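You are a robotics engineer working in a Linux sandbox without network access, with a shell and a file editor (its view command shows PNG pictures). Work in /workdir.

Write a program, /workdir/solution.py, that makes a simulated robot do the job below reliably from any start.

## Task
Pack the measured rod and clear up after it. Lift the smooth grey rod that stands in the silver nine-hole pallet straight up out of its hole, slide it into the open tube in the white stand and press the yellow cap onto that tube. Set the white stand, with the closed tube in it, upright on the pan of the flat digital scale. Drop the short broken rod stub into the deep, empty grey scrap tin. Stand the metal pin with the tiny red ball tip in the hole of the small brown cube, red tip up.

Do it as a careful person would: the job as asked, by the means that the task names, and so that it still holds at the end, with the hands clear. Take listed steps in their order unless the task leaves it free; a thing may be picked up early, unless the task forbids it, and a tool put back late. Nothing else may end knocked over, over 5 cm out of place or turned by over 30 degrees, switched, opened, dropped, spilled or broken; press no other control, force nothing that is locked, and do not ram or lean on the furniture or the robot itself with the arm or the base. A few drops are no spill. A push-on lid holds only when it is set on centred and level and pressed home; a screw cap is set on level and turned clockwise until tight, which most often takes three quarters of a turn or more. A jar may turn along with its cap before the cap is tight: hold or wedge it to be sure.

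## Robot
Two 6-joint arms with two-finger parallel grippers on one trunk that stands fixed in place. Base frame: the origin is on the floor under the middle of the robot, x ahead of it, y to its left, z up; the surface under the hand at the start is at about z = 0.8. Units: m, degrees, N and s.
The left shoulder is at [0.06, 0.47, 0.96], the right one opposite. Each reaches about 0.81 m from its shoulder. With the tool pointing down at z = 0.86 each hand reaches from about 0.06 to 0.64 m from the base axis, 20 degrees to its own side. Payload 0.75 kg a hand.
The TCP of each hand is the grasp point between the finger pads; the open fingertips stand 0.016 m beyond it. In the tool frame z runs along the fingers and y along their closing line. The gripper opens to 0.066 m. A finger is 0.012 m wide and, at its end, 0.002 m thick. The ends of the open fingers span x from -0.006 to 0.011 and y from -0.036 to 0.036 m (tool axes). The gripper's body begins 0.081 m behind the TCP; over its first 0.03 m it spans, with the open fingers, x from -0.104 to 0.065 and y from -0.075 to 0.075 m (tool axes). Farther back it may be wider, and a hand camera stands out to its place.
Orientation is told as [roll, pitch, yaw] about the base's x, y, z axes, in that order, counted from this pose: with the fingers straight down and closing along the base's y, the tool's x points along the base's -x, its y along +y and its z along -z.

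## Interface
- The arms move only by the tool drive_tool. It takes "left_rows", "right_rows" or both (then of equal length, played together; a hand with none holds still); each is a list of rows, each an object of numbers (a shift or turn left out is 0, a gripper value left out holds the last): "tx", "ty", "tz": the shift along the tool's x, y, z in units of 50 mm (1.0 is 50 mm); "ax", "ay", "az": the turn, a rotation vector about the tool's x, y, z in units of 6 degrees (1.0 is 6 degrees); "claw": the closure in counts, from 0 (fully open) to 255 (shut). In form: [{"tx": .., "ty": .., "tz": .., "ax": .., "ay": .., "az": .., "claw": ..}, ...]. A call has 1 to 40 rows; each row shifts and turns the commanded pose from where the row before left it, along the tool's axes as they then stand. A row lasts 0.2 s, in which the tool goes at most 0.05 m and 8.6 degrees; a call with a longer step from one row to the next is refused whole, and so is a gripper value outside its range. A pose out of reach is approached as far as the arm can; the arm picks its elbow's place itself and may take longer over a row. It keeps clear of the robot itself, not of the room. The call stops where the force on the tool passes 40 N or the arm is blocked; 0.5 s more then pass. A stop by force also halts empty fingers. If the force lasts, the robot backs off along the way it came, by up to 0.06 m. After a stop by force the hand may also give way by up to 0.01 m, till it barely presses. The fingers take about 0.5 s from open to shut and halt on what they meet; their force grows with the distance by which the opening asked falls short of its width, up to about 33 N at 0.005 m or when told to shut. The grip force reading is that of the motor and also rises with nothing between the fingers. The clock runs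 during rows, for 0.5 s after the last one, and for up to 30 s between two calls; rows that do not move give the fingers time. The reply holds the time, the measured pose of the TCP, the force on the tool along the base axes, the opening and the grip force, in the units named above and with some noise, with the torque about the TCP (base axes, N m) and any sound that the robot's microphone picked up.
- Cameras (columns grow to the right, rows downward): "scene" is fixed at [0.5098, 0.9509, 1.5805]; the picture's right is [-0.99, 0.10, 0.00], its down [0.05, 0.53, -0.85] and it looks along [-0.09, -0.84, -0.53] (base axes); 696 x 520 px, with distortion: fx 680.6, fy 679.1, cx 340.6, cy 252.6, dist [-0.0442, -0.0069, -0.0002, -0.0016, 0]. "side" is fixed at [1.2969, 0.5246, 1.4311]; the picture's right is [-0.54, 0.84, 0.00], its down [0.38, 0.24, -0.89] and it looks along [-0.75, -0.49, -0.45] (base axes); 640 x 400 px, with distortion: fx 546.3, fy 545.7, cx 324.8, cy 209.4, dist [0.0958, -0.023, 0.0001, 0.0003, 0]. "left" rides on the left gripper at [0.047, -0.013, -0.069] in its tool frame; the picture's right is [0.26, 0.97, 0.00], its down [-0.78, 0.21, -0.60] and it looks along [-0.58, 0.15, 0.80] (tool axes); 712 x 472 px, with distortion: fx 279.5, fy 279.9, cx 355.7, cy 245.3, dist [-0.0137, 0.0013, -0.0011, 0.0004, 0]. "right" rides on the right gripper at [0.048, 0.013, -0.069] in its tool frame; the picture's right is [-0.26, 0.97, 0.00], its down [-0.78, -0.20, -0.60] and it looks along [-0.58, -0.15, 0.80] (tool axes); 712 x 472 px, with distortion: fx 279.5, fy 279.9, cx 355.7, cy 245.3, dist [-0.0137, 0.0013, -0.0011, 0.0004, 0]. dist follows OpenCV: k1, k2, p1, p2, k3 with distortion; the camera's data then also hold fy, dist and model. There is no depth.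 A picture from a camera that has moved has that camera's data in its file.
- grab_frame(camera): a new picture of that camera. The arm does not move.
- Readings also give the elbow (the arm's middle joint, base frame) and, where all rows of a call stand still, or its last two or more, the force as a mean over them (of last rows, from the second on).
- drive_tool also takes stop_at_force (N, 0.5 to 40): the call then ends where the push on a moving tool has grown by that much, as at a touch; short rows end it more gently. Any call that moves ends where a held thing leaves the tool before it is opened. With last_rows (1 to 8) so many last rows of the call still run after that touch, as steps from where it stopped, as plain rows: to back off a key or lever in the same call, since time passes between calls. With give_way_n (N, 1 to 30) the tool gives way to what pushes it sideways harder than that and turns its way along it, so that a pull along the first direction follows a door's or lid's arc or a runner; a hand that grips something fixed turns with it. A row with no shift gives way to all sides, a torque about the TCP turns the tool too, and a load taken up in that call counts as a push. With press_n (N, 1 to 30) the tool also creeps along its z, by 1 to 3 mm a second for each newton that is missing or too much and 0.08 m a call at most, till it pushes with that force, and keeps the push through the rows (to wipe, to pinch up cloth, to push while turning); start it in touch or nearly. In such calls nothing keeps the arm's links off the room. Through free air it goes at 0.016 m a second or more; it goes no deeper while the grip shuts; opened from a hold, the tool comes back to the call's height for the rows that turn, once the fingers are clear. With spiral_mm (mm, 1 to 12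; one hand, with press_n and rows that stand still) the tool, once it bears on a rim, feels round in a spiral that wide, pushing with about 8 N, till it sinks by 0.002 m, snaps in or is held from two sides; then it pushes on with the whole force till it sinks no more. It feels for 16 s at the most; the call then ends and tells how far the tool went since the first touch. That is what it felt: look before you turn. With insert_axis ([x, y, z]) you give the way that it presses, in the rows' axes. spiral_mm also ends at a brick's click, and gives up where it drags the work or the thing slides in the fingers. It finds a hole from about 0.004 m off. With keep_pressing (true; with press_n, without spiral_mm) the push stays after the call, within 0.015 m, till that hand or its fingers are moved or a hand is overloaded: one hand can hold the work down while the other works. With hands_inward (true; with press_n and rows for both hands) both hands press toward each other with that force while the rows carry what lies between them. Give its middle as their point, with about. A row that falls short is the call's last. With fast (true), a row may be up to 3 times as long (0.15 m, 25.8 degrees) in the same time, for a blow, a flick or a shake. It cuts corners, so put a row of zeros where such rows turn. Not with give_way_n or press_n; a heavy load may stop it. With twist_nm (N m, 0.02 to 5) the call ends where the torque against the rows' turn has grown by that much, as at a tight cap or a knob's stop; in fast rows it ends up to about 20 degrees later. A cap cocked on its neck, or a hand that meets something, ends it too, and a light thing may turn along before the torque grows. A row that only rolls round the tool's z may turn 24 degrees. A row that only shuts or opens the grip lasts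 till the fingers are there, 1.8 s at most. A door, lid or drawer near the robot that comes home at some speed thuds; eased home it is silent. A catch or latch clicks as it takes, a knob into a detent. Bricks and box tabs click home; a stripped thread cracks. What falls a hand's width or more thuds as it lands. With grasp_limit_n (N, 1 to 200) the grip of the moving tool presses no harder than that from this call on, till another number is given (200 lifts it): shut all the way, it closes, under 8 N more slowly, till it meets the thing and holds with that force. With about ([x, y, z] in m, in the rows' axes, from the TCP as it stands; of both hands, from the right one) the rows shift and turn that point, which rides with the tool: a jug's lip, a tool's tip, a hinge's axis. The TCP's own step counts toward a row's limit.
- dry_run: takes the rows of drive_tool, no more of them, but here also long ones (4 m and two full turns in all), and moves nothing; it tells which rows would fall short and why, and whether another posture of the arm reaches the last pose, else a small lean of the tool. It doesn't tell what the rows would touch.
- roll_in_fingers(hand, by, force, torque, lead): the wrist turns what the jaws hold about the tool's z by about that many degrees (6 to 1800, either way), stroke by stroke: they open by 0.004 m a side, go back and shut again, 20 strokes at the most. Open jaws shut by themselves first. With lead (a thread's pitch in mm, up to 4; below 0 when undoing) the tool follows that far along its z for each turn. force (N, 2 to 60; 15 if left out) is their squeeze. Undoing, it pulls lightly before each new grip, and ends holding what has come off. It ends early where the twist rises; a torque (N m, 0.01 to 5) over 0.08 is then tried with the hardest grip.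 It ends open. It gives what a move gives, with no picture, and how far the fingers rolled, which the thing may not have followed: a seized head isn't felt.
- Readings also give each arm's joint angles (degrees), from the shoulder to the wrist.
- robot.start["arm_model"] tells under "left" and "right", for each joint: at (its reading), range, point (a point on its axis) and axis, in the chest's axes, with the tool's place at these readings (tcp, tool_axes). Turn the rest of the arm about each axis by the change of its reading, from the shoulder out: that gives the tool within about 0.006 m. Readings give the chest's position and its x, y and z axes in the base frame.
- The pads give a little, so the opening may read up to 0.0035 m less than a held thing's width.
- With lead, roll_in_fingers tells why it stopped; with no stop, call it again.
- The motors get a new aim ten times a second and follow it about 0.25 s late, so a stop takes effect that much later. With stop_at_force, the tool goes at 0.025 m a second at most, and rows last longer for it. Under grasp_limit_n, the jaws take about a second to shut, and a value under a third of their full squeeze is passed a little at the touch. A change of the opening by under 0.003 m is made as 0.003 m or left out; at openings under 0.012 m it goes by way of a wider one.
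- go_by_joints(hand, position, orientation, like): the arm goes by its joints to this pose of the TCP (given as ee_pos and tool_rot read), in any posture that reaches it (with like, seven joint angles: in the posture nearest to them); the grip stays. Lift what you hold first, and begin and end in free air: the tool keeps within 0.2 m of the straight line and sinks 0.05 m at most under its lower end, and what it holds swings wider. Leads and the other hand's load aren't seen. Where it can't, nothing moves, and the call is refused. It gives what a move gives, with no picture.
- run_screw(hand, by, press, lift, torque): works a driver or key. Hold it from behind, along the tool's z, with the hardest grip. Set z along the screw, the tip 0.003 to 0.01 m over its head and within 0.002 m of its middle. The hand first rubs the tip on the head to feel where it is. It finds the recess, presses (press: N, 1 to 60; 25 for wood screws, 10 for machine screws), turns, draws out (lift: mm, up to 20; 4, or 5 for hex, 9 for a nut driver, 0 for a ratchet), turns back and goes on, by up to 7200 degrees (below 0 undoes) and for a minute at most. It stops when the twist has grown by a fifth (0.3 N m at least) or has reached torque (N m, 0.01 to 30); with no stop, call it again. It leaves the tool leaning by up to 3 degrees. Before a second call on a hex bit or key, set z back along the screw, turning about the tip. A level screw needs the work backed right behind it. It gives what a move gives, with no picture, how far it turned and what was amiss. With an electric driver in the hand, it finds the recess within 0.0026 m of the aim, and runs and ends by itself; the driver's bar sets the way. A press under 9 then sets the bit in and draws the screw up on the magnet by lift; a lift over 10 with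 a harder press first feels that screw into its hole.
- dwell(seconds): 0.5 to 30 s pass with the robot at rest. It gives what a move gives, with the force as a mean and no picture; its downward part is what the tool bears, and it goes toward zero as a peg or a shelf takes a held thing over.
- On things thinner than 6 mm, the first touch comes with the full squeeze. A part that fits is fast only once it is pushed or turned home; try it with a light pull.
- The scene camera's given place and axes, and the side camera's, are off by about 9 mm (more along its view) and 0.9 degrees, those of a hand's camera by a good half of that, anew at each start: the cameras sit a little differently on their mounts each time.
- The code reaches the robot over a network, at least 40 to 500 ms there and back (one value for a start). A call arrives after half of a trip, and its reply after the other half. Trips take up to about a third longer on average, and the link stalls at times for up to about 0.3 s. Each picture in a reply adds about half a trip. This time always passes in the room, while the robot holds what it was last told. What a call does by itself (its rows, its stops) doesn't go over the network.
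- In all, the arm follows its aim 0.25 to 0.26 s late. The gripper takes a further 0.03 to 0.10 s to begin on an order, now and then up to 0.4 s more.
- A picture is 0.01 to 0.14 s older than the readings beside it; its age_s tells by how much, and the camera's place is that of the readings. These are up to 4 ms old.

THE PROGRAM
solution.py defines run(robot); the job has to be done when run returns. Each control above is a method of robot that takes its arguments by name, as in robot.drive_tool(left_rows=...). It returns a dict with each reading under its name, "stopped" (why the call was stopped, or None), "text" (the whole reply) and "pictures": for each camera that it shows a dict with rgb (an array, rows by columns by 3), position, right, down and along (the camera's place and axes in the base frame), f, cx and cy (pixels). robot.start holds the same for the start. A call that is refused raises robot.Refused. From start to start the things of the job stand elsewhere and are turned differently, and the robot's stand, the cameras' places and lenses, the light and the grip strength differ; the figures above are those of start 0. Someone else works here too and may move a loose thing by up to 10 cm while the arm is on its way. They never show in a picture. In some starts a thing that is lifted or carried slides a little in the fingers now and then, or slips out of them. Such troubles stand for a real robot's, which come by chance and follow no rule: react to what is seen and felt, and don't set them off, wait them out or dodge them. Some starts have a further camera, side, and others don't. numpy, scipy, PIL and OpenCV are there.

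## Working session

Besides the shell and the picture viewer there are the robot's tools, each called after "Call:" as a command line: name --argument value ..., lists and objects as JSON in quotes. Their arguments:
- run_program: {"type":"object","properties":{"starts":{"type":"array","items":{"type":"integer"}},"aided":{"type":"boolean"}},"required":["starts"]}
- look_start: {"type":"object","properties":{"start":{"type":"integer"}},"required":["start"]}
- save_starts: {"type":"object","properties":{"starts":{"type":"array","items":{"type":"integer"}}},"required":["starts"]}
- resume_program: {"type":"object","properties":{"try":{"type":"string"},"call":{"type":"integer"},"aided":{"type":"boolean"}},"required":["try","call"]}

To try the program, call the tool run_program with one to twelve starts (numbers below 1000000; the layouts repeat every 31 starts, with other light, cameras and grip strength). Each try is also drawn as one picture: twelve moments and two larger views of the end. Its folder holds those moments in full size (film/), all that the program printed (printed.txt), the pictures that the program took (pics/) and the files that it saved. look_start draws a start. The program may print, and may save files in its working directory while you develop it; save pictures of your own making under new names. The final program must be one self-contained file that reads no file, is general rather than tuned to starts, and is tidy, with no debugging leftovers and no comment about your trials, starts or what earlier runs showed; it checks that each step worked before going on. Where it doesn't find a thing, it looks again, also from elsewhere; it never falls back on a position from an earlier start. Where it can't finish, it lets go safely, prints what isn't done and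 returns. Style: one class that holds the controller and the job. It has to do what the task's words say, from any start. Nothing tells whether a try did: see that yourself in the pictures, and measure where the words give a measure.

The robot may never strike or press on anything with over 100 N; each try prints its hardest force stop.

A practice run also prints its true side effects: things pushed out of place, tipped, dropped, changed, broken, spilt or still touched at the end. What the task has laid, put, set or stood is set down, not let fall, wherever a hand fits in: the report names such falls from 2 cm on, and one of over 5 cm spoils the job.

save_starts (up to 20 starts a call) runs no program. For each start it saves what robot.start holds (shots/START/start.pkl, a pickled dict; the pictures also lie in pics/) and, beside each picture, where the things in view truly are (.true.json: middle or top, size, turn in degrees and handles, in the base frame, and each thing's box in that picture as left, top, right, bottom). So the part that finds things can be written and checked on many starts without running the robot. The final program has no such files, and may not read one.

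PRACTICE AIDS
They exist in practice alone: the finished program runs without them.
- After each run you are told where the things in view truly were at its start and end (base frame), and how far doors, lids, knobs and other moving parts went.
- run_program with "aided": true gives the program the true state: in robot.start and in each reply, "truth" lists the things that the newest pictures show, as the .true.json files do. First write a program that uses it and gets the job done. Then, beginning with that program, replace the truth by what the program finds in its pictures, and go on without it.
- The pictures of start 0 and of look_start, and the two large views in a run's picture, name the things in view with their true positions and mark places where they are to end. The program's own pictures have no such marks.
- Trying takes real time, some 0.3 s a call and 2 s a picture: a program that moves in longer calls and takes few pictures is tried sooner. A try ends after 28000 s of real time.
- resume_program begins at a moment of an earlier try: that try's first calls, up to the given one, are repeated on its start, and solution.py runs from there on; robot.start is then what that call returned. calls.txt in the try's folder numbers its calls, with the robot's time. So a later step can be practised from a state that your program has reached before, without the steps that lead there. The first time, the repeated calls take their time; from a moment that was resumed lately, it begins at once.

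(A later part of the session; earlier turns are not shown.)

```bash
cd /workdir; ls; wc -l src/*.py; cat src/10_base.py src/20_shapes.py
```

```text
__pycache__
dev
job.py
pics
runs
shots
solution.py
src
start0
  190 src/10_base.py
  162 src/20_shapes.py
  232 src/30_vision.py
  391 src/40_model.py
  335 src/50_move.py
  406 src/60_job.py
    4 src/90_run.py
 1720 total
"""Pack the measured rod and clear up after it.

The program keeps one model of the bench: a tree of poses (arm bases, joint offsets, hands, cameras
and things) with a common covariance. Every picture of a hand camera corrects that model, by fitting
the outlines of the things to the edges in the picture. So the arms are calibrated while the things
are found, and what a hand holds is measured in the fingers before it is put anywhere.

Lengths are in mm, with z counted from the bench top. Angles are in radians unless marked DEG.
"""
import copy
import itertools
from types import SimpleNamespace as Record

import cv2
import numpy as np
from scipy import fft
from scipy.spatial import ConvexHull, KDTree
from scipy.spatial.transform import Rotation

DEG = np.pi / 180
HANDS = ("right", "left")
BENCH_TOP = np.array([0.0, 0.0, 800.0])
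UP = np.array([0.0, 0.0, 1.0])


def first(entry):
    return entry[0]


def require(condition, setback):
    if not condition:
        raise RuntimeError(setback)


# ---------------------------------------------------------------- poses

def frame(rotation, position=(0, 0, 0)):
    pose = np.eye(4)
    pose[:3, :3], pose[:3, 3] = rotation, position
    return pose


def shift(x=0.0, y=0.0, z=0.0):
    return frame(np.eye(3), (x, y, z))


def turn(x=0.0, y=0.0, z=0.0):
    """The pose that turns by a rotation vector."""
    return frame(cv2.Rodrigues(np.array([x, y, z], float))[0])


def invert(pose):
    return frame(pose[:3, :3].T, -pose[:3, :3].T @ pose[:3, 3])


def carry(pose, points):
    return np.asarray(points) @ pose[:3, :3].T + pose[:3, 3]


def to_step(pose):
    """A pose as six numbers: its shift and its rotation vector."""
    return np.concatenate([pose[:3, 3], Rotation.from_matrix(pose[:3, :3]).as_rotvec()])


def from_step(step):
    return shift(*step[:3]) @ turn(*step[3:])


def adjoint(pose):
    """Takes a small step in a pose's own axes to the same step in its parent's axes."""
    result = np.zeros((6, 6))
    result[:3, :3] = result[3:, 3:] = pose[:3, :3]
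    result[:3, 3:] = np.cross(pose[:3, 3], pose[:3, :3].T).T
    return result


def length(vectors):
    return np.linalg.norm(vectors, axis=-1)


def unit(vectors):
    return vectors / (np.linalg.norm(vectors, axis=-1, keepdims=True) + 1e-12)


def direction(start, end):
    return unit((end - start)[:3, 3])


def tilt(pose):
    """The angle between a thing's axis and the vertical."""
    return np.arccos(np.clip(pose[2, 2], -1, 1))


def lies(pose):
    return abs(pose[2, 2]) < 0.3


def stands(pose):
    return abs(pose[2, 2]) > 0.997


def pointing(heading, lean):
    """A hand that points down, with its fingers swung out by lean toward heading."""
    return turn(z=heading) @ turn(y=np.pi - lean)


def spread(across, up, tip, spin):
    """Standard deviations of a pose, from mm and degrees."""
    return np.array([across, across, up, tip * DEG, tip * DEG, spin * DEG])


def grid(*ticks):
    """All combinations of the ticks, as rows."""
    return np.stack(np.meshgrid(*ticks, indexing="ij"), -1).reshape(-1, len(ticks))


# ---------------------------------------------------------------- arms

JOINT_AXES = np.eye(3)[[2, 1, 1, 2, 1, 2]]
JOINT_LOW = np.array([-120, -60, 38, -110, 14, -168]) * DEG
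JOINT_HIGH = np.array([120, 68, 150, 110, 116, 168]) * DEG


def read_pose(reply, hand):
    rotation = Rotation.from_euler("xyz", reply[hand + "_tool_rot"], degrees=True).as_matrix()
    return frame(rotation, 1000 * np.array(reply[hand + "_ee_pos"]) - BENCH_TOP) @ turn(y=np.pi)


def read_camera(shot):
    axes = np.array([shot["right"], shot["down"], shot["along"]]).T
    return frame(Rotation.from_matrix(axes).as_matrix(), 1000 * np.array(shot["position"]) - BENCH_TOP)


def read_links(start, hand):
    """The shifts that lead to each of an arm's six joints, and from the last one to the TCP."""
    model = start["arm_model"][hand]
    shoulder, elbow, wrist = 1000 * np.array(model["point"])[[1, 3, 5]]
    swing = np.array(model["axis"][0]) * model["at"][0] * DEG
    links = np.zeros((7, 3))
    links[0] = shoulder + 1000 * np.array(start["chest position"]) - BENCH_TOP
    links[2] = (elbow - shoulder) @ (turn(*swing) @ turn(y=model["at"][1] * DEG))[:3, :3] * [1, 0, 1]
    links[3, 2] = length(wrist - elbow)
    links[6, 2] = length(1000 * np.array(model["tcp"]) - wrist)
    return links


def forward(links, joints):
    """The pose of the TCP, and the step that each joint gives it."""
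    pose, steps = np.eye(4), []
    for link, axis, angle in zip(links, JOINT_AXES, joints):
        pose = pose @ shift(*link) @ turn(*axis * angle)
        steps.append(adjoint(pose)[:, 3:] @ axis)
    return pose @ shift(*links[6]), np.array(steps).T


def backward(links, pose, least_bend=0.0):
    """The joint angles for a pose of the TCP; the arm is stretched toward one out of reach."""
    x, y, z = pose[:3, 3] - links[6, 2] * pose[:3, 2] - links[0]
    upper, fore, crank = length(links[2]), links[3, 2], np.arctan2(links[2, 0], links[2, 2])
    stretch = (x * x + y * y + z * z - upper ** 2 - fore ** 2) / (2 * upper * fore)
    bend = np.arccos(np.clip(stretch, -1, np.cos(least_bend)))
    waist, elbow = np.arctan2(y, x), bend + crank
    shoulder = np.arctan2(np.hypot(x, y), z) - np.arctan2(fore * np.sin(bend), upper + fore * np.cos(bend)) - crank
    wrist = turn(y=-shoulder - elbow) @ turn(z=-waist) @ pose
    return np.array([waist, shoulder, elbow, np.arctan2(wrist[1, 2], wrist[0, 2]), tilt(wrist),
                     np.arctan2(wrist[2, 1], -wrist[2, 0])])


def paced(postures):
    """A path of postures, slowed down where the arm is stretched: its friction reads as a large force there."""
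    path = []
    for last, joints in zip(postures, postures[1:]):
        pace = max((min(last[2], joints[2]) - 38 * DEG) / 7, 1 * DEG)
        path += list(np.linspace(last, joints, 2 + int(abs(joints[2] - last[2]) / pace))[1:])
    return path


def strain(joints):
    """How awkward a posture is; infinite outside the joints' working range."""
    room = np.minimum(joints - JOINT_LOW, JOINT_HIGH - joints)
    if room.min() < 0:
        return np.inf
    return 3 * np.exp(-room / (8 * DEG)).sum() + joints[3] ** 2 + 0.1 * joints[5] ** 2


def clumsiness(joints):
    """The same for fine work, which a stretched arm does badly."""
    return strain(joints) + (max(0, 85 - joints[2] / DEG) / 18) ** 2


# ---------------------------------------------------------------- shapes

# A tint weighs red, green and blue so that the inside of an outline comes out above its outside.
ANY = np.zeros(3)
BRIGHT = np.ones(3) / 3
DARK = -BRIGHT
YELLOW = np.array([0.5, 0.5, -1.0])
BROWN = np.array([1.0, 0.0, -1.0])
RED = np.array([1.0, -0.6, -0.4])

PALLET_TOP, PALLET_HOLE_FLOOR, PALLET_PITCH = 64.0, 44.0, 42.0
PALLET_HOLES = [(PALLET_PITCH * i, PALLET_PITCH * j) for i in (-1, 0, 1) for j in (-1, 0, 1)]
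STAND_TOP, TUBE_TOP, TUBE_FLOOR = 40.0, 94.2, 9.5
CUBE_TOP, CUBE_FLOOR = 40.0, 8.0
SCALE_TOP, TIN_TOP, TIN_FLOOR = 18.0, 75.5, 4.0
ROD_LENGTH, PIN_LENGTH, STUB_LENGTH = 100.0, 88.0, 30.0
CAP_HEIGHT, CAP_HOME = 28.2, 87.0
PAN = shift(18, 0, SCALE_TOP)


def circle(radius, x=0.0, y=0.0, z=0.0, count=48):
    angles = np.arange(count) * 2 * np.pi / count
    return np.c_[x + radius * np.cos(angles), y + radius * np.sin(angles), np.full(count, z)]


def plate(half_x, half_y, radius, z):
    """A rectangle with round corners."""
    arc = circle(radius, z=z, count=24)
    corners = [(1, 1), (-1, 1), (-1, -1), (1, -1)]
    return np.vstack([np.roll(arc, -6 * i, 0)[:7] + [x * (half_x - radius), y * (half_y - radius), 0]
                      for i, (x, y) in enumerate(corners)])


def block(half_x, half_y, height, radius):
    """A box with round edges."""
    angles = np.linspace(0, 1.5, 5)
    return np.vstack([plate(half_x - inset, half_y - inset, radius - inset, z)
                      for inset, rise in zip(radius * (1 - np.cos(angles)), radius * (1 - np.sin(angles)))
                      for z in (rise, height - rise)])


def lathe(*profile):
    return np.vstack([circle(radius, z=z) for radius, z in profile])


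def face(points, tint, group=0, rim=False, facing=1):
    """A flat outline that faces along the thing's z, against it or (0) all ways; of a rim, only the near side counts.

    Each group of outlines weighs alike in a match.
    """
    return Record(points=points, tint=tint, group=group, above=-np.inf, planes=None, rim=rim, facing=facing)


def solid(points, tint, group=0, above=-np.inf):
    """A convex body, whose silhouette counts from the height above on."""
    normals = np.vstack([circle(1, count=16), UP, -UP])
    return Record(points=points, tint=tint, group=group, above=above, rim=False,
                  planes=np.c_[normals, (points @ normals.T).max(0)])


def outside(planes, points):
    """About how far points lie outside a convex body."""
    return (planes[:, :3] @ points.T - planes[:, 3:]).max(0)


def shape(top, period, *parts, mouth=0.0, blur=0.3, slack=0.2, pale=False):
    """A thing with its top face at the height top. It looks the same every period degrees (0: round).

    Its edges are seen within blur pixels and slack mm; polished metal mirrors its surroundings and needs more.
    The silhouette of a pale thing may be washed out.
    """
    skin = []
    solids = [part for part in parts if part.planes is not None]
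    for part in solids:
        ticks = [np.linspace(low, high, 2 * int((high - low) / 14) + 3)
                 for low, high in zip(part.points.min(0), part.points.max(0))]
        points = grid(*ticks)
        skin.append(points[(np.abs(outside(part.planes, points) + 1) < 2.5) & (length(points[:, :2]) >= mouth)])
    mouths = [solid(lathe((mouth, top - 1), (mouth, top)), ANY)] if mouth else []
    return Record(top=top, period=period, parts=parts, solids=solids, skin=np.vstack(skin), mouths=mouths,
                  blur=blur, slack=slack, pale=pale, width=np.ptp(solids[0].points[:, 1]))


RUBY = solid(lathe(*[(2.8 * np.sin(a), 85.5 - 2.8 * np.cos(a)) for a in np.linspace(0.05, 3.1, 11)]), RED, 1)
STAND_BODY = block(70, 19.85, STAND_TOP, 2.8)
SPARE_HOLES = [face(circle(10.5, x, 0, STAND_TOP), DARK, 1) for x in (-50, 50)]
SHAPES = {
    "pallet": shape(PALLET_TOP, 180,
                    solid(np.vstack([plate(72, 72, 16, z) for z in (10, PALLET_TOP - 1)]), ANY, above=np.inf),
                    face(plate(72, 72, 16, 63.9), BRIGHT),
                    *[face(circle(9.1, x, y, 64.1), DARK, 1) for x, y in PALLET_HOLES],
                    *[face(circle(4.2, x, y, 64), DARK, 1) for x in (-21, 21) for y in (-61, 61)]),
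    "scale": shape(SCALE_TOP, 360,
                   solid(np.vstack([plate(109, 84, 19, z) for z in (4, SCALE_TOP - 1)]), ANY, above=np.inf),
                   face(plate(109.1, 84.15, 19, 17.3), BRIGHT),
                   face(circle(9.5, -86.4, -55, 19.1), DARK, 1)),
    "stand": shape(STAND_TOP, 180, solid(STAND_BODY, BRIGHT, above=8), *SPARE_HOLES),
    "cube": shape(CUBE_TOP, 90,
                  solid(block(19.75, 19.75, CUBE_TOP, 2.75), BROWN, above=8),
                  face(circle(5.95, z=CUBE_TOP), DARK, 1)),
    "tin": shape(TIN_TOP, 0,
                 solid(lathe((39.8, 0), (42.1, TIN_TOP)), ANY),
                 face(circle(40.1, z=TIN_TOP), DARK, 1), mouth=38),
    "cap": shape(CAP_HEIGHT, 0,
                 solid(lathe((12.35, 0), (12.35, CAP_HEIGHT - 1), (11.35, CAP_HEIGHT)), YELLOW),
                 face(circle(11.35, z=CAP_HEIGHT), ANY, 1, rim=True),
                 face(circle(9.7), DARK, 1, facing=-1)),
    "tube": shape(TUBE_TOP, 0,
                  solid(lathe((9.5, STAND_TOP), (9.5, TUBE_TOP)), ANY, above=45),
                  face(circle(6.55, z=TUBE_TOP), DARK, 1), pale=True),
    "rod": shape(ROD_LENGTH, 0,
                 solid(lathe((5, 0), (5, ROD_LENGTH)), ANY),
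                 face(circle(5, z=ROD_LENGTH), BRIGHT, 1, rim=True), blur=0.8),
    "pin": shape(PIN_LENGTH, 0, solid(lathe((5, 0), (5, 70), (1.5, 77)), ANY), RUBY, blur=0.8),
    "stub": shape(STUB_LENGTH, 0,
                  solid(lathe((5.85, 0), (5.85, STUB_LENGTH)), ANY),
                  face(circle(5.85, z=STUB_LENGTH), ANY, 1), blur=0.5),
}
# How things look where they have fallen or been put, by the height of what they rest on. A polished thing on the
# dark bench mirrors it in its flanks, and seems slimmer; the stand is no brighter than the scale.
LOOKS = {
    ("rod", 0): shape(ROD_LENGTH, 0, solid(lathe((3.7, 0), (3.7, ROD_LENGTH)), BRIGHT), blur=0.8, slack=0.8),
    ("pin", 0): shape(PIN_LENGTH, 0, solid(lathe((3.7, 0), (3.7, 70), (1.5, 77)), BRIGHT), RUBY, blur=0.8, slack=0.8),
    ("stub", 0): shape(STUB_LENGTH, 0, solid(lathe((4.4, 1), (4.4, STUB_LENGTH - 1)), BRIGHT), blur=0.8, slack=0.8),
    ("stub", TIN_FLOOR): shape(STUB_LENGTH, 0, solid(lathe((5.85, 0), (5.85, STUB_LENGTH)), DARK), blur=0.8, slack=0.6),
    ("stand", SCALE_TOP): shape(STAND_TOP, 180, solid(STAND_BODY, ANY, above=8), *SPARE_HOLES, pale=True),
}
# The shank of the held pin mirrors the dark fingers, and stands out against its cone.
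HELD_PIN = shape(PIN_LENGTH, 0, SHAPES["pin"].parts[0], solid(RUBY.points, ANY, 1),
                 face(circle(5, z=70), BRIGHT, 3, rim=True, facing=0), blur=0.8, slack=0.3)


def resting(name, rest, floor):
    """The pose of a thing on a level, with its middle over the origin; rest turns it onto the side that is down."""
    lowest = min(carry(rest, SHAPES[name].solids[0].points)[:, 2].min(), 0)
    return shift(*-rest[:2, 2] * SHAPES[name].top / 2, floor - lowest) @ rest


def hull(*sections):
    """A convex body through rectangles (z, x from, x to, y from, y to)."""
    corners = np.array([(x, y, z) for z, *sides in sections for x in sides[:2] for y in sides[2:]], float)
    return Record(points=corners, planes=np.unique(ConvexHull(corners).equations.round(6), axis=0) * [1, 1, 1, -1])


def carry_planes(pose, planes):
    normals = planes[:, :3] @ pose[:3, :3].T
    return np.c_[normals, planes[:, 3] + normals @ pose[:3, 3]]


FINGER = [hull((16, -4, 8.5, 0, 3), (-33, -14, 20, 2, 21)),
          hull((-33, -14, 20, 2, 21), (-45, -20, 31, 3, 25), (-60, -25, 33, 3, 28), (-81, -25, 33, 3, 28))]
PALM = [hull((-81, -104, 65, -75, 75), (-140, -104, 65, -75, 75), (-220, -45, 45, -45, 45)),
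        hull((-66, 38, 62, -30, 30), (-81, 33, 65, -30, 30))]


def fingers(gap):
    """The bodies of both fingers in the tool's axes."""
    sides = [np.diag([1, side, 1, 1]) @ shift(y=gap / 2) for side in (1, -1)]
    return [Record(points=carry(side, body.points), planes=carry_planes(side, body.planes))
            for side in sides for body in FINGER]
```

```bash
cd /workdir; cat src/30_vision.py
```

```text
# ---------------------------------------------------------------- pictures

GAMMA = 2.2
LINEAR = np.linspace(0, 1, 256, dtype=np.float32) ** GAMMA
MATCH = 0.6
FIT_SLACK = np.diag(spread(0.4, 0.4, 0.3, 0.3) ** 2)


def soft(rgb):
    return cv2.GaussianBlur(rgb.astype(np.float32), (0, 0), 1.1)


def slope_right(rgb):
    return cv2.Sobel(soft(rgb), cv2.CV_32F, 1, 0, scale=1 / 8)


def slope_down(rgb):
    return cv2.Sobel(soft(rgb), cv2.CV_32F, 0, 1, scale=1 / 8)


def linear_light(rgb):
    return cv2.GaussianBlur(cv2.LUT(rgb, LINEAR), (0, 0), 0.6)


def develop(shot):
    """A picture with its grain and its lens."""
    rgb = np.ascontiguousarray(shot["rgb"], np.uint8)
    return Record(rgb=rgb, grain=1.5 + 3 * np.median(np.abs(slope_right(rgb))), size=np.array(rgb.shape[1::-1]),
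                  focal=np.array([shot["f"], shot["fy"]]), centre=np.array([shot["cx"], shot["cy"]]),
                  distortion=shot["dist"][:4])


def project(picture, points):
    """The pixels of points given in the camera's axes."""
    x, y = np.moveaxis(points[..., :2] / np.maximum(points[..., 2:], 1), -1, 0)
    k1, k2, p1, p2 = picture.distortion
    square = np.minimum(x * x + y * y, 4)
    gain = 1 + square * (k1 + k2 * square) + 2 * (square < 4) * (p1 * y + p2 * x)
    return np.stack([x * gain + p2 * square, y * gain + p1 * square], -1) * picture.focal + picture.centre


def sample(picture, layer, pixels):
    """A layer (a filter) of a picture at a table of pixels; only the part around them is worked out."""
    flat = np.clip(pixels.reshape(-1, 2), 0, picture.size - 1).astype(np.float32)
    left, top, width, height = cv2.boundingRect(flat)
    corner = np.maximum([left - 6, top - 6], 0)
    part = layer(picture.rgb[corner[1]:top + height + 7, corner[0]:left + width + 7])
    return cv2.remap(part, (flat - corner.astype(np.float32)).reshape(pixels.shape), None, cv2.INTER_LINEAR)


def crosses(planes, rays):
    """Which of the rays from the origin pass through a convex body."""
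    rates = planes[:, :3] @ rays.T + 1e-9
    reach = planes[:, 3:] / rates
    return np.where(rates < 0, reach, 0).max(0, initial=0) < np.where(rates > 0, reach, 1).min(0, initial=1)


def in_sight(picture, points, blockers):
    """Which points lie in the picture and behind no blocker: a convex body, with its mouth if it is hollow."""
    pixels = project(picture, points)
    seen = (points[:, 2] > 20) & (pixels > 4).all(1) & (pixels < picture.size - 5).all(1)
    for body, *mouths in blockers:
        rays = points[seen] - 2 * unit(points[seen])
        seen[seen] = np.any([~crosses(body, rays)] + [crosses(mouth, rays) for mouth in mouths], axis=0)
    return seen


def outline(thing, view, spacing):
    """Marks on a thing's outlines, spacing (an angle) apart, for its pose view in the camera's axes.

    A mark is a row of point, tangent (both in the thing's axes), tint and group.
    """
    marks = [np.zeros((0, 10))]
    for part in thing.parts:
        seen = carry(view, part.points)
        ahead = seen[:, 2] > 10
        if ahead.mean() < 0.4:
            continue
        if part.planes is not None:
            flat = (1000 * seen[ahead, :2] / seen[ahead, 2:]).astype(np.float32)
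            ring = part.points[ahead][cv2.convexHull(flat, returnPoints=False)[:, 0]]
        elif not part.facing:
            ring = part.points[::-1]
        elif -part.facing * view[:3, 2] @ seen[0] * np.ptp(part.points[:, 0]) > 0.7 * spacing * length(seen[0]) ** 2:
            ring = part.points[::-part.facing]
        else:
            continue
        ring = np.vstack([ring, ring[:1]])
        run = np.r_[0, np.cumsum(length(np.diff(unit(carry(view, ring)), axis=0)))]
        count = int(np.clip(run[-1] / spacing, 12, 200))
        stops = (np.arange(count) + 0.5) * run[-1] / count
        points = np.stack([np.interp(stops, run, column) for column in ring.T], 1)
        tangents = unit(np.diff(ring, axis=0)[np.searchsorted(run, stops) - 1])
        rows = np.c_[points, tangents, np.tile([*part.tint, part.group], (count, 1))]
        if part is thing.parts[0] and thing.width < 30:
            rows[np.abs(tangents[:, 2]) < 0.7, 9] = 2
        near = ((invert(view)[:2, 3] - points[:, :2]) * points[:, :2]).sum(1) > 0
        marks.append(rows[near if part.rim else points[:, 2] >= part.above])
    return np.vstack(marks)


def worth(marks):
    """Weights for marks, such that small groups are not drowned by large ones."""
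    groups = marks[:, 9].astype(int)
    weights = 1 / np.sqrt(np.bincount(groups)[groups])
    return weights / weights.sum()


def lay(picture, marks, view):
    """The marks' pixels, their outward normals, and how far a step of the thing moves them along these."""
    points = carry(view, marks[:, :3])
    pixels = project(picture, points)
    along = unit(project(picture, carry(view, marks[:, :3] + 0.01 * marks[:, 3:6])) - pixels)
    normals = along[:, ::-1] * [1, -1]
    across = normals * picture.focal / points[:, 2:]
    pull = np.c_[across, -(across * points[:, :2]).sum(1) / points[:, 2]] @ view[:3, :3]
    return pixels, normals, np.c_[pull, np.cross(marks[:, :3], pull)]


def contrast(marks, falls):
    """The strength of each mark's kind of edge, from the colours' outward falls (mark, place, colour)."""
    tints = marks[:, None, 6:9]
    return np.where(tints.any(2), (falls * tints).sum(2), np.sqrt((falls ** 2).mean(2)))


def gradients(picture, marks, pixels, normals):
    """The strength of each mark's kind of edge at pixels (mark, place), across the outline and along it."""
    right, down = (sample(picture, slope, pixels) for slope in (slope_right, slope_down))
    x, y = normals.astype(np.float32).T[:, :, None, None]
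    return contrast(marks, -right * x - down * y).clip(0), np.abs(contrast(marks, right * y - down * x))


def scan(picture, marks, believed, doubt):
    """Try a grid of poses along the ways in which doubt moves the marks most, and give the best one."""
    marks = marks[::1 + len(marks) // 100]
    pixels, normals, _ = lay(picture, marks, believed)
    ways = np.linalg.cholesky(doubt).T
    moves = 100 * np.array([project(picture, carry(believed @ from_step(way / 100), marks[:, :3])) - pixels
                            for way in ways])
    mixes, sizes, _ = np.linalg.svd(moves.reshape(6, -1) / np.sqrt(len(marks)), full_matrices=False)
    counts = np.minimum((sizes[:3] * [2, 2, 1]).astype(int), [28, 28, 3])
    ticks = [3 * np.arange(-count, count + 1) / max(count, 1) for count in counts]
    trials = grid(*ticks) @ mixes[:, :3].T
    across, along = gradients(picture, marks, pixels[:, None] + trials @ moves.transpose(1, 0, 2), normals)
    score = worth(marks) @ (across ** 2 / (across ** 2 + 4 * along ** 2 + picture.grain ** 2))
    return believed @ from_step(trials[np.argmax(score * (1 - length(trials) ** 2 / 80))] @ ways)


def edges(picture, marks, pixels, normals, reach):
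    """For each mark: how far out its edge lies, how clear it is (0 to 1), and how much brighter inside."""
    ticks = np.arange(-np.ceil(reach) - 1, np.ceil(reach) + 1.1, 0.5)
    lines = pixels[:, None] + ticks[:, None] * normals[:, None]
    beside = (normals[:, ::-1] * [1, -1])[:, None]
    light = sum(sample(picture, linear_light, lines + side * beside) for side in (-1, 0, 1)) / 3
    to_grey = 255 / GAMMA * (light.mean((1, 2), keepdims=True) + 1e-3) ** (1 / GAMMA - 1)
    strength = contrast(marks, (light[:, :-2] - light[:, 2:]) * to_grey)
    inner, middle, outer = strength[:, :-2], strength[:, 1:-1], strength[:, 2:]
    peaks = (middle >= inner) & (middle > outer) & (middle > picture.grain)
    best = (peaks * np.sqrt(np.abs(middle)) * np.exp(-0.8 * (ticks[2:-2] / reach) ** 2)).argmax(1)
    at = np.arange(len(marks)), best
    found = peaks.any(1)
    offsets = ticks[best + 2] + (inner[at] - outer[at]) / np.minimum(inner[at] - 2 * middle[at] + outer[at], -1e-6) / 4
    within, without = light[:, :-4][at].mean(1), light[:, 4:][at].mean(1)
    return found * offsets, found * np.clip(middle[at] / 15, 0, 1), (within - without) / (within + without + 1e-3)


def fit_outline(picture, thing, marks, view, believed, doubt):
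    """Move a thing from the pose view until its marks lie on edges; doubt is the covariance of believed.

    Gives the pose, what the edges alone tell of it (weight and pull), and the share of marks matched.
    A seventh unknown takes up the glare that makes bright things look larger.
    """
    prior = np.zeros((7, 7))
    prior[:6, :6], prior[6, 6] = np.linalg.inv(doubt), 1 / 0.4 ** 2
    slopes = lay(picture, marks, view)[2]
    widest = np.sqrt(((slopes @ doubt) * slopes).sum(1).max())
    trust = min(1, 25 / len(marks)) / thing.blur ** 2
    for reach in np.r_[np.geomspace(np.clip(widest, 3, 7), 2, 4), 2]:
        pixels, normals, slopes = lay(picture, marks, view)
        offsets, clear, glare = edges(picture, marks, pixels, normals, reach)
        slopes = np.c_[slopes, glare]
        back = np.r_[to_step(invert(view) @ believed), 0]
        step = np.zeros(7)
        for width in (0.6, 0.4, 0.3, 0.3):
            weighted = slopes.T * trust * clear / (1 + ((offsets - slopes @ step) / (width * reach)) ** 2)
            weight, pull = weighted @ slopes, weighted @ offsets
            step = np.linalg.solve(weight + prior, pull + prior @ back)
        last, view = view, view @ from_step(step[:6])
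    across, along = gradients(picture, marks, (pixels + offsets[:, None] * normals)[:, None], normals)
    near = np.abs(offsets - slopes @ step) < 0.8 + thing.slack * length(slopes[:, :3])
    groups = marks[:, 9].astype(int)
    matched = near & (clear > 0) & (across > 1.5 * along)[:, 0]
    washed_out = thing.pale & (groups != 1) & ~matched & (sample(picture, soft, pixels[:, None]).mean((1, 2)) > 240)
    counts = np.bincount(groups, ~washed_out) + 1e-6
    shares = np.bincount(groups, matched) / counts
    leak = weight[:6, 6] / (weight[6, 6] + prior[6, 6])
    surprise = back @ prior @ back
    return Record(view=last, weight=weight[:6, :6] - np.outer(leak, weight[6, :6]), pull=pull[:6] - leak * pull[6],
                  match=np.average(shares, weights=np.minimum(counts, 12)) * (surprise < 40), surprise=surprise)


def edge_map(picture, points, tint):
    """Unexplained edges at a grid of points (camera's axes), as complex numbers that hold twice their direction."""
    pixels = project(picture, points).astype(np.float32)
    colours = sample(picture, soft, pixels)
    if tint.min() < 0 < tint.max():
        colours = (colours @ tint)[..., None]
    along_x, along_y = np.gradient(colours, axis=(0, 1))
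    slopes = along_x + 1j * along_y
    unexplained = cv2.remap(picture.unexplained, pixels, None, cv2.INTER_NEAREST)
    return unexplained * (slopes ** 2).mean(2) / ((np.abs(slopes) ** 2).mean(2) + picture.grain ** 2)


def best_places(fields, layers, cell, marks, yaws):
    """Where marks seen from above best fit the edge maps of their layers: rows of score, cell indices and yaw."""
    size = [fft.next_fast_len(side) for side in fields[0].shape]
    spectra = fft.fft2(np.array(fields, np.complex64), size)
    points, normals = (marks[:, 0] + 1j * marks[:, 1]) / cell, marks[:, 4] - 1j * marks[:, 3]
    best, best_yaw = np.zeros(size, np.float32), np.zeros(size)
    for yaw in yaws:
        turned = np.rint(points * np.exp(1j * yaw))
        template = np.zeros_like(spectra)
        np.add.at(template, (layers, turned.real.astype(int), turned.imag.astype(int)),
                  worth(marks) * (normals * np.exp(1j * yaw)) ** 2)
        score = fft.ifft2((spectra * fft.fft2(template).conj()).sum(0)).real
        best_yaw[score > best] = yaw
        best = np.maximum(best, score)
    rows, columns = np.nonzero((best == cv2.dilate(best, np.ones((9, 9)))) & (best > 0.05))
    places = np.c_[best[rows, columns], rows, columns, best_yaw[rows, columns]]
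    return places[np.argsort(-places[:, 0])[:60]]
```

```bash
cd /workdir; cat src/40_model.py
```

```text
# ---------------------------------------------------------------- the job

OPEN = 66.0
# The right arm's base fixes where the model's bench lies and how it is turned.
BASE_DOUBT = {"right": spread(0.1, 4, 0.5, 0.01), "left": spread(8, 4, 0.5, 1)}
JOINT_DOUBT = np.array([0.01, 0.6, 0.6, 3, 2, 2.5]) * DEG
PLAY = spread(0.3, 0.3, 0.07, 0.07)
# A joint sags past its command by SAG. It sticks until it is wound up by STICK, and creeps in over CREEP seconds.
SAG = np.array([0.0, 0.6, 0.0, 0.0, 0.15, 0.0]) * DEG
STICK = np.array([0.16, 1.05, 0.36, 0.18, 0.2, 0.18]) * DEG
NOTICE = np.array([0.06, 0.15, 0.1, 0.2, 0.1, 0.2]) * DEG
CREEP = np.array([12.0, 40.0, 8.0, 10.0, 8.0, 10.0])
CRUISE = 180.0
WORK_AREA = np.array([[200, -580], [760, 420]])
PAD, TOES = np.array([1.0, 0.0, 4.0]), np.array([[-4.0, 0.0, 16.0], [8.5, 0.0, 16.0]])
ATTEMPTS = 10
# The cost of a pose in which the hand may brush against something; such a pose is the last resort.
TIGHT = 100.0
# Where each thing is to go, and how wide the fingers open for it.
TARGETS = {"rod": "tube", "cap": "tube", "stand": "scale", "stub": "tin", "pin": "cube"}
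OPENINGS = {"rod": 34.0, "cap": 48.0, "stand": 60.0, "stub": 30.0, "pin": 26.0}
# The heights over its foot at which a round thing can be gripped, the best one first, and the hand's best lean to it.
HOLDS = {
    "rod": Record(heights=(84, 92, 72, 50, 28, 12), lean=30),
    "cap": Record(heights=(18, 13), lean=22),
    "stub": Record(heights=(18, 12)),
    "pin": Record(heights=(44, 54, 63, 30, 12), lean=45),
}
# What a thing sits in or on when it is in its place, and the height of its foot there.
SEATS = {"tube": ("stand", 0.0), "rod": ("tube", TUBE_FLOOR), "cap": ("tube", CAP_HOME), "pin": ("cube", CUBE_FLOOR)}
# A thing enters its seat tipped by some degrees, so that one edge catches first, and about along the camera's line of
# sight, on which its place is known least. Its foot's route is in (mm past the middle, mm over the rim, tip).
ROUTES = {
    "rod": [(-19, 20, 0), (-3.4, 10, 0), (2.7, -9, 0)],
    "cap": [(-1, 25, -16), (-1.5, 12, -16), (-4.5, 6, -16), (-2.5, 1, -16), (1.5, -0.8, -16), (2.5, -1.5, -9),
            (4, -3.3, -9), (4.5, -4.2, 0), (5, -5.5, 0)],
    "pin": [(-15, 21, 19), (-7.5, 10, 19), (-3, 3.5, 19), (1.7, -1.5, 19), (2.7, -3.2, 0), (2.2, -11, 0)],
}
SURVEY = [(460, -330), (460, -450), (330, -330), (460, -200), (340, -100), (580, -130), (560, 30), (400, 100)]
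UPRIGHT, LYING, UPSIDE_DOWN = turn(), turn(y=np.pi / 2), turn(y=np.pi)
# The ways in which the small things may rest, each with the height of what they rest on.
LEANING = [(turn(y=82 * DEG), PALLET_TOP)] + [(turn(y=angle * DEG), 0.0) for angle in (79, 68, 59, 52, 46, 40, 35, 29, 21)]
RESTS = {
    "rod": [(rest, floor) for rest in (LYING, UPRIGHT) for floor in (0.0, SCALE_TOP, PALLET_TOP)] + LEANING,
    "pin": [(LYING, floor) for floor in (PALLET_TOP, 0.0, SCALE_TOP)] + [(UPRIGHT, 0.0)] + LEANING
           + [(rest @ UPSIDE_DOWN, floor) for rest, floor in LEANING],
    "cap": [(rest, floor) for floor in (0.0, SCALE_TOP, STAND_TOP) for rest in (UPRIGHT, LYING, UPSIDE_DOWN)],
    "stub": [(rest, floor) for floor in (0.0, TIN_FLOOR, SCALE_TOP) for rest in (UPRIGHT, LYING)],
    "stand": [(UPRIGHT, floor) for floor in (0.0, SCALE_TOP)],
    "tube": [],
}


class Packer:
    """The controller and the job."""

    def __init__(self, robot):
        self.robot = robot
        self.reply = robot.start
        self.links = {hand: read_links(robot.start, hand) for hand in HANDS}
        self.command = {hand: read_pose(robot.start, hand) for hand in HANDS}
        self.windup = {hand: np.zeros(6) for hand in HANDS}
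        self.searches = dict.fromkeys(SHAPES, 0)
        self.presses, self.snapped = 0, False
        self.album, self.homes = [], {}
        self.nodes = {}
        self.covariance = np.zeros((0, 0))
        for hand in HANDS:
            shoulder = shift(*self.links[hand][0])
            mount = invert(self.command[hand]) @ read_camera(robot.start["pictures"][hand])
            self.add_node(hand + " base", None, shoulder, BASE_DOUBT[hand])
            self.add_node(hand + " arm", hand + " base", invert(shoulder), JOINT_DOUBT)
            self.nodes[hand + " arm"].joints = self.joints(hand)
            self.add_node(hand, hand + " arm", np.eye(4), PLAY)
            self.add_node(hand + " camera", hand, mount, spread(3.5, 5, 0.5, 0.5))
        self.add_node("scene camera", None, read_camera(robot.start["pictures"]["scene"]), spread(12, 20, 1.2, 1.2))
        for name in SHAPES:
            self.add_node(name, None, shift(*WORK_AREA.mean(0)), np.zeros(6))
        self.lenses = {hand: self.label(develop(robot.start["pictures"][hand]), hand) for hand in HANDS}

    # ------------------------------------------------------------ the model

    def add_node(self, name, parent, pose, deviations):
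        span = slice(len(self.covariance), len(self.covariance) + 6)
        self.nodes[name] = Record(parent=parent, pose=pose, span=span, known=False, joints=None, offsets=np.zeros(6))
        self.covariance = np.pad(self.covariance, (0, 6))
        self.covariance[span, span] = np.diag(deviations ** 2)

    def chain(self, name):
        """A node's pose over the bench, and the step that each unknown of the model gives it."""
        if name is None:
            return np.eye(4), np.zeros((6, len(self.covariance)))
        node = self.nodes[name]
        pose, steps = self.chain(node.parent)
        pose = pose @ node.pose
        steps[:, node.span] = adjoint(pose)
        if node.joints is not None:
            tool, by_joint = forward(self.links[name.split()[0]], node.joints + node.offsets)
            steps[:, node.span] @= by_joint
            pose = pose @ tool
        return pose, steps

    def relative(self, origin, name):
        """The same for a node as seen from another one, with the steps in its own axes."""
        (base, base_steps), (pose, steps) = self.chain(origin), self.chain(name)
        return invert(base) @ pose, adjoint(invert(pose)) @ (steps - base_steps)

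    def pose(self, name, origin=None):
        return invert(self.chain(origin)[0]) @ self.chain(name)[0]

    def top(self, name):
        return carry(self.pose(name), UP * SHAPES[name].top)

    def middle(self, name):
        return carry(self.pose(name), UP * SHAPES[name].top * (0.5 if tilt(self.pose(name)) > 0.3 else 1))

    def lineage(self, name):
        """A thing, after the things that carry it."""
        return self.lineage(self.nodes[name].parent) + [name] if name in SHAPES else []

    def known(self):
        return [name for name in SHAPES if all(self.nodes[each].known for each in self.lineage(name))]

    def riders(self, name):
        """The known things that move with a node."""
        direct = [other for other in self.known() if self.nodes[other].parent == name]
        return direct + [rider for other in direct for rider in self.riders(other)]

    def put(self, name, parent, pose, deviations):
        """Begin anew with a thing, at a pose in its parent's axes."""
        node = self.nodes[name]
        node.parent, node.pose, node.known = parent, pose, True
        self.covariance[node.span] = self.covariance[:, node.span] = 0
        self.loosen(name, deviations)

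    def seat(self, name):
        """Take a thing to be in its seat."""
        parent, height = SEATS[name]
        self.put(name, parent, shift(z=height), spread(0.7, 3 if name == "cap" else 0.3, 0.7, 1))

    def reverse(self, name):
        """Take a loose thing to be the other way round."""
        self.put(name, None, self.pose(name) @ shift(z=SHAPES[name].top) @ UPSIDE_DOWN, spread(1.5, 0.5, 0.5, 2))

    def others(self, name):
        """The known things that don't move with a node."""
        return [other for other in self.known() if other != name and other not in self.riders(name)]

    def loosen(self, name, deviations, about=None):
        """Allow for a thing having moved, in the axes of the pose about (else upright ones at its foot)."""
        pose, span = self.pose(name), self.nodes[name].span
        steps = adjoint(invert(pose) @ (shift(*pose[:3, 3]) if about is None else about)) * deviations
        self.covariance[span, span] += steps @ steps.T

    def attach(self, name, parent):
        """From now on a thing moves with another node."""
        node = self.nodes[name]
        change = np.eye(len(self.covariance))
        node.pose, change[node.span] = self.relative(parent, name)
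        node.parent = parent
        self.covariance = change @ self.covariance @ change.T

    def assume(self, postures):
        """Set the arms' readings. What was learnt about an arm's play fades as its posture changes."""
        for hand, joints in postures.items():
            arm, play = self.nodes[hand + " arm"], self.nodes[hand]
            kept = np.exp(-length(joints - arm.joints) / (20 * DEG))
            arm.joints = joints
            play.pose = from_step(kept * to_step(play.pose))
            self.covariance[play.span] *= kept
            self.covariance[:, play.span] *= kept
            self.covariance[play.span, play.span] += (1 - kept ** 2) * np.diag(PLAY ** 2)

    def correct(self, origin, name, fit):
        """Take in a measurement of a thing's pose as seen from another node (an iterated Kalman step)."""
        taken = np.zeros(len(self.covariance))
        for _ in range(3):
            view, steps = self.relative(origin, name)
            shared = self.covariance @ steps.T
            gain = shared @ np.linalg.inv(np.eye(6) + fit.weight @ steps @ shared)
            change = gain @ (fit.pull + fit.weight @ (to_step(invert(view) @ fit.view) + steps @ taken)) - taken
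            taken += change
            for node in self.nodes.values():
                if node.joints is None:
                    node.pose = node.pose @ from_step(change[node.span])
                else:
                    node.offsets = node.offsets + change[node.span]
        self.covariance = self.covariance - gain @ fit.weight @ shared.T
        self.covariance = (self.covariance + self.covariance.T) / 2

    def snapshot(self):
        return copy.deepcopy((self.nodes, self.covariance))

    def restore(self, snapshot):
        self.nodes, self.covariance = copy.deepcopy(snapshot)

    # ------------------------------------------------------------ seeing

    def blockers(self, picture, name, bench):
        """The bodies that may hide a thing, as planes in the axes of a camera that sees the bench at a pose."""
        bodies = [(bench @ self.pose(other), [part, *SHAPES[other].mouths], 0.7)
                  for other in self.known() if other != name for part in SHAPES[other].solids]
        if picture.source in HANDS:
            gap = picture.gap + 15 * (self.nodes[name].parent == picture.source)
            bodies += [(invert(self.nodes[picture.camera].pose), [part], 1.5) for part in fingers(gap)]
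        else:
            bodies += [(bench @ self.pose(hand), [part], 5) for hand in HANDS for part in fingers(self.gap(hand)) + PALM]
        return [[carry_planes(pose, part.planes + [0, 0, 0, margin]) for part in parts] for pose, parts, margin in bodies]

    def appearance(self, name, pose):
        """The shape that a thing shows at a pose."""
        if name == "pin" and self.nodes[name].parent in HANDS:
            return HELD_PIN
        if name == "stand" or abs(pose[2, 2]) < 0.7 and self.nodes[name].parent is None:
            return LOOKS.get((name, self.support(carry(pose, UP * SHAPES[name].top / 2), name)), SHAPES[name])
        return SHAPES[name]

    def marks_in_sight(self, picture, name, view):
        """The marks of a thing that a picture shows if it has the pose view, and their share."""
        marks = outline(self.appearance(name, self.pose(name)), view, 3 / picture.focal[0])
        seen = in_sight(picture, carry(view, marks[:, :3]), self.blockers(picture, name, view @ invert(self.pose(name))))
        return marks[seen], worth(marks) @ seen if seen.sum() >= 12 else 0.0

    def observe(self, picture, name):
        """Correct the model by where a picture shows a thing. Gives the fit, or None if it can't be seen."""
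        self.assume(picture.joints)
        believed, steps = self.relative(picture.camera, name)
        doubt = steps @ self.covariance @ steps.T
        doubt += FIT_SLACK + 0.003 * np.diag(np.diag(doubt))
        marks, shown = self.marks_in_sight(picture, name, believed)
        if shown < 0.25:
            return None
        view = scan(picture, marks, believed, doubt)
        marks, shown = self.marks_in_sight(picture, name, view)
        if shown < 0.25:
            return None
        fit = fit_outline(picture, self.appearance(name, self.pose(name)), marks, view, believed, doubt)
        fit.shown = shown
        if fit.match >= MATCH:
            self.correct(picture.camera, name, fit)
        return fit

    def unsettle(self, name, extent):
        """Allow for a thing having slid in the fingers, or having been pushed where it stands."""
        parent = self.nodes[name].parent
        if parent in HANDS:
            self.loosen(name, np.array([1, 0.1, 1, 0.1 * DEG, 5 * DEG, 0.1 * DEG]) * extent, self.pose(parent) @ shift(*PAD))
            self.loosen(name, spread(0, 5, 0, 0) * extent, self.pose(name))
        elif parent is None:
            self.loosen(name, spread(7 * extent, 0.2, 0.1, 5 * extent))
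        else:
            self.loosen(name, spread(0.6, 0.5, 2, 0) * extent)

    def track(self, picture, name):
        """Observe a thing, and take it as shifted only if the picture clearly says so."""
        before = self.snapshot()
        still = self.observe(picture, name)
        if still is None:
            return None
        unmoved = self.snapshot()
        for extent in (1, 2.5) if still.match < MATCH else (1,):
            self.restore(before)
            self.unsettle(name, extent)
            moved = self.observe(picture, name)
            if moved and moved.match >= max(MATCH + 0.1 * (extent > 1), still.match + (0.1 if still.surprise < 8 else -0.05)):
                return moved
        self.restore(unmoved)
        return still

    def label(self, picture, source):
        """Note on a picture where it was taken from."""
        picture.source, picture.camera, picture.joints = source, source + " camera", {}
        picture.eye = self.pose(picture.camera)[:3, 3]
        if source in HANDS:
            picture.joints, picture.gap = {source: self.joints(source)}, self.gap(source)
        return picture

    def photograph(self, source):
        return self.label(develop(self.robot.grab_frame(camera=source)["pictures"][source]), source)

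    def look(self, hand, *watched):
        """Take a picture and follow every known thing in it; the watched ones may have been shifted."""
        picture = self.photograph(hand)
        watched = dict.fromkeys(each for name in watched for each in self.lineage(name) if each in self.known())
        fits = {name: self.observe(picture, name) for name in self.known() if name not in watched}
        fits.update({name: self.track(picture, name) for name in watched})
        picture.fits = {name: fit for name, fit in fits.items() if fit}
        picture.seen = {name for name, fit in picture.fits.items() if fit.match >= MATCH}
        return picture

    def explain(self, picture):
        """Blank out the outlines of the known things, for a search of a picture."""
        self.assume(picture.joints)
        mask = np.ones(picture.size[::-1], np.uint8)
        for name in self.known():
            view = self.pose(name, picture.camera)
            columns, rows = np.rint(project(picture, carry(view, self.marks_in_sight(picture, name, view)[0][:, :3]))).T
            mask[rows.astype(int), columns.astype(int)] = 0
        picture.unexplained = cv2.erode(mask, np.ones((7, 7)))

    def bench_map(self, pictures, name, level, cell):
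        """The pictures' edges, laid over one another on a level above the bench."""
        ticks = [np.arange(low, high, cell) for low, high in WORK_AREA.T]
        cells = grid(*ticks, level).reshape(len(ticks[0]), -1, 3)
        total, weights = 0, 0
        for picture in pictures:
            self.assume(picture.joints)
            camera = self.pose(picture.camera)
            points = carry(invert(camera), cells)
            coarse = points[2::4, 2::4]
            seen = in_sight(picture, coarse.reshape(-1, 3), self.blockers(picture, name, invert(camera)))
            steepness = (camera[2, 3] - level) / length(coarse)
            weight = cv2.resize(seen.reshape(steepness.shape) * (steepness > 0.45) * steepness ** 2, cells.shape[1::-1])
            total = total + weight * edge_map(picture, points, SHAPES[name].parts[0].tint)
            weights = weights + weight
        return total / (weights + 0.3)

    def support(self, point, without=None):
        """The height of the surface under a point."""
        floors = {"pallet": PALLET_TOP, "stand": STAND_TOP, "scale": SCALE_TOP, "tin": TIN_FLOOR}
        tops = [floor for name, floor in floors.items() if self.nodes[name].known and name != without
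                and outside(SHAPES[name].solids[0].planes, carry(invert(self.pose(name)), [[*point[:2], 14]]))[0] < 0]
        return max(tops, default=0.0)

    def overlaps(self, name, pose):
        """Whether a thing at a pose would lie inside another one."""
        core = carry(pose, np.linspace(0.2, 0.8, 7)[:, None] * UP * SHAPES[name].top)
        return any(outside(SHAPES[other].solids[0].planes, carry(invert(self.pose(other)), core)).min() < 0
                   for other in self.others(name) if not SHAPES[other].mouths)

    def guesses(self, pictures, name, rest, floor):
        """Poses at which a thing may rest on a level: rest turns it onto the side that is down."""
        thing, rest = SHAPES[name], resting(name, rest, floor)
        cell = 2.5 if thing.width > 30 else 1.5
        marks = outline(self.appearance(name, rest), turn(x=np.pi) @ shift(z=-5000) @ rest, cell / 5000)
        heights = carry(rest, marks[:, :3] * (UP if thing.period == 0 else 1))[:, 2]
        levels, layers = np.unique(max(heights) + 8 * np.rint((heights - max(heights)) / 8), return_inverse=True)
        fields = [self.bench_map(pictures, name, level, cell) for level in levels]
        marks[:, :3], marks[:, 3:6] = carry(rest, marks[:, :3]), marks[:, 3:6] @ rest[:3, :3].T
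        yaws = np.arange(0, (thing.period if stands(rest) else 360) * DEG + 1e-6, 3 * cell / length(marks[:, :2]).max())
        poses = []
        for _, row, column, yaw in best_places(fields, layers, cell, marks, yaws):
            place = WORK_AREA[0] + cell * np.array([row, column])
            pose = shift(*place) @ turn(z=yaw) @ rest
            if self.support(place) == floor and not self.overlaps(name, pose):
                poses.append(pose)
        return poses[:4]

    def options(self, pictures, name, rests):
        """Where a thing may be, as lists of (parent, pose, deviations); the usual places come first."""
        snug = spread(0.6, 0.3, 0.6, 1)
        if name == "rod" and "pallet" in self.known():
            yield [("pallet", shift(x, y, PALLET_HOLE_FLOOR), snug) for x, y in PALLET_HOLES]
        across = 25 if len(pictures) == 1 else 4
        for rest, floor in rests:
            doubt = spread(across, 4, 4, 4) if 0.01 < abs(rest[2, 2]) < 0.999 else spread(across, 0.2, 0.1, 4)
            yield [(None, pose, doubt) for pose in self.guesses(pictures, name, rest, floor)]
        parent, height = SEATS.get(name, (None, 0))
        if parent in self.known():
            yield [(parent, shift(z=level), snug) for level in [height] + [TUBE_TOP] * (name == "cap")]

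    def evidence(self, pictures, name):
        """How well pictures bear out a thing's place; below zero, they speak against it."""
        return sum(fit.shown * (fit.match - 0.5) for picture in pictures if (fit := self.observe(picture, name)))

    def is_scenery(self, name):
        """Whether the survey already showed what is now taken for a thing, when the thing itself was elsewhere."""
        return length(self.middle(name) - self.homes[name]) > 20 and self.evidence(self.album, name) > 0

    def find(self, pictures, name, rests=None):
        """Search pictures for a thing, and adopt the place that they bear out best."""
        self.attach(name, None)
        self.nodes[name].known = False
        before = best = self.snapshot()
        for picture in pictures:
            self.explain(picture)
        most = 0.0
        for options in self.options(pictures, name, rests or RESTS.get(name, [(UPRIGHT, 0.0)])):
            for parent, pose, deviations in options:
                self.put(name, parent, pose, deviations)
                # A guess that is free to tip finds edges more easily, and needs more of them.
                evidence, found = self.evidence(pictures, name) - 0.3 - 3 * deviations[3], self.snapshot()
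                if evidence > most and not (name in self.homes and self.is_scenery(name)):
                    most, best = evidence, found
                self.restore(before)
            if most > 0.2 * len(pictures) * (name in self.homes):
                break
        self.restore(best)
        self.assume({hand: self.joints(hand) for hand in HANDS})
        return most > 0
```

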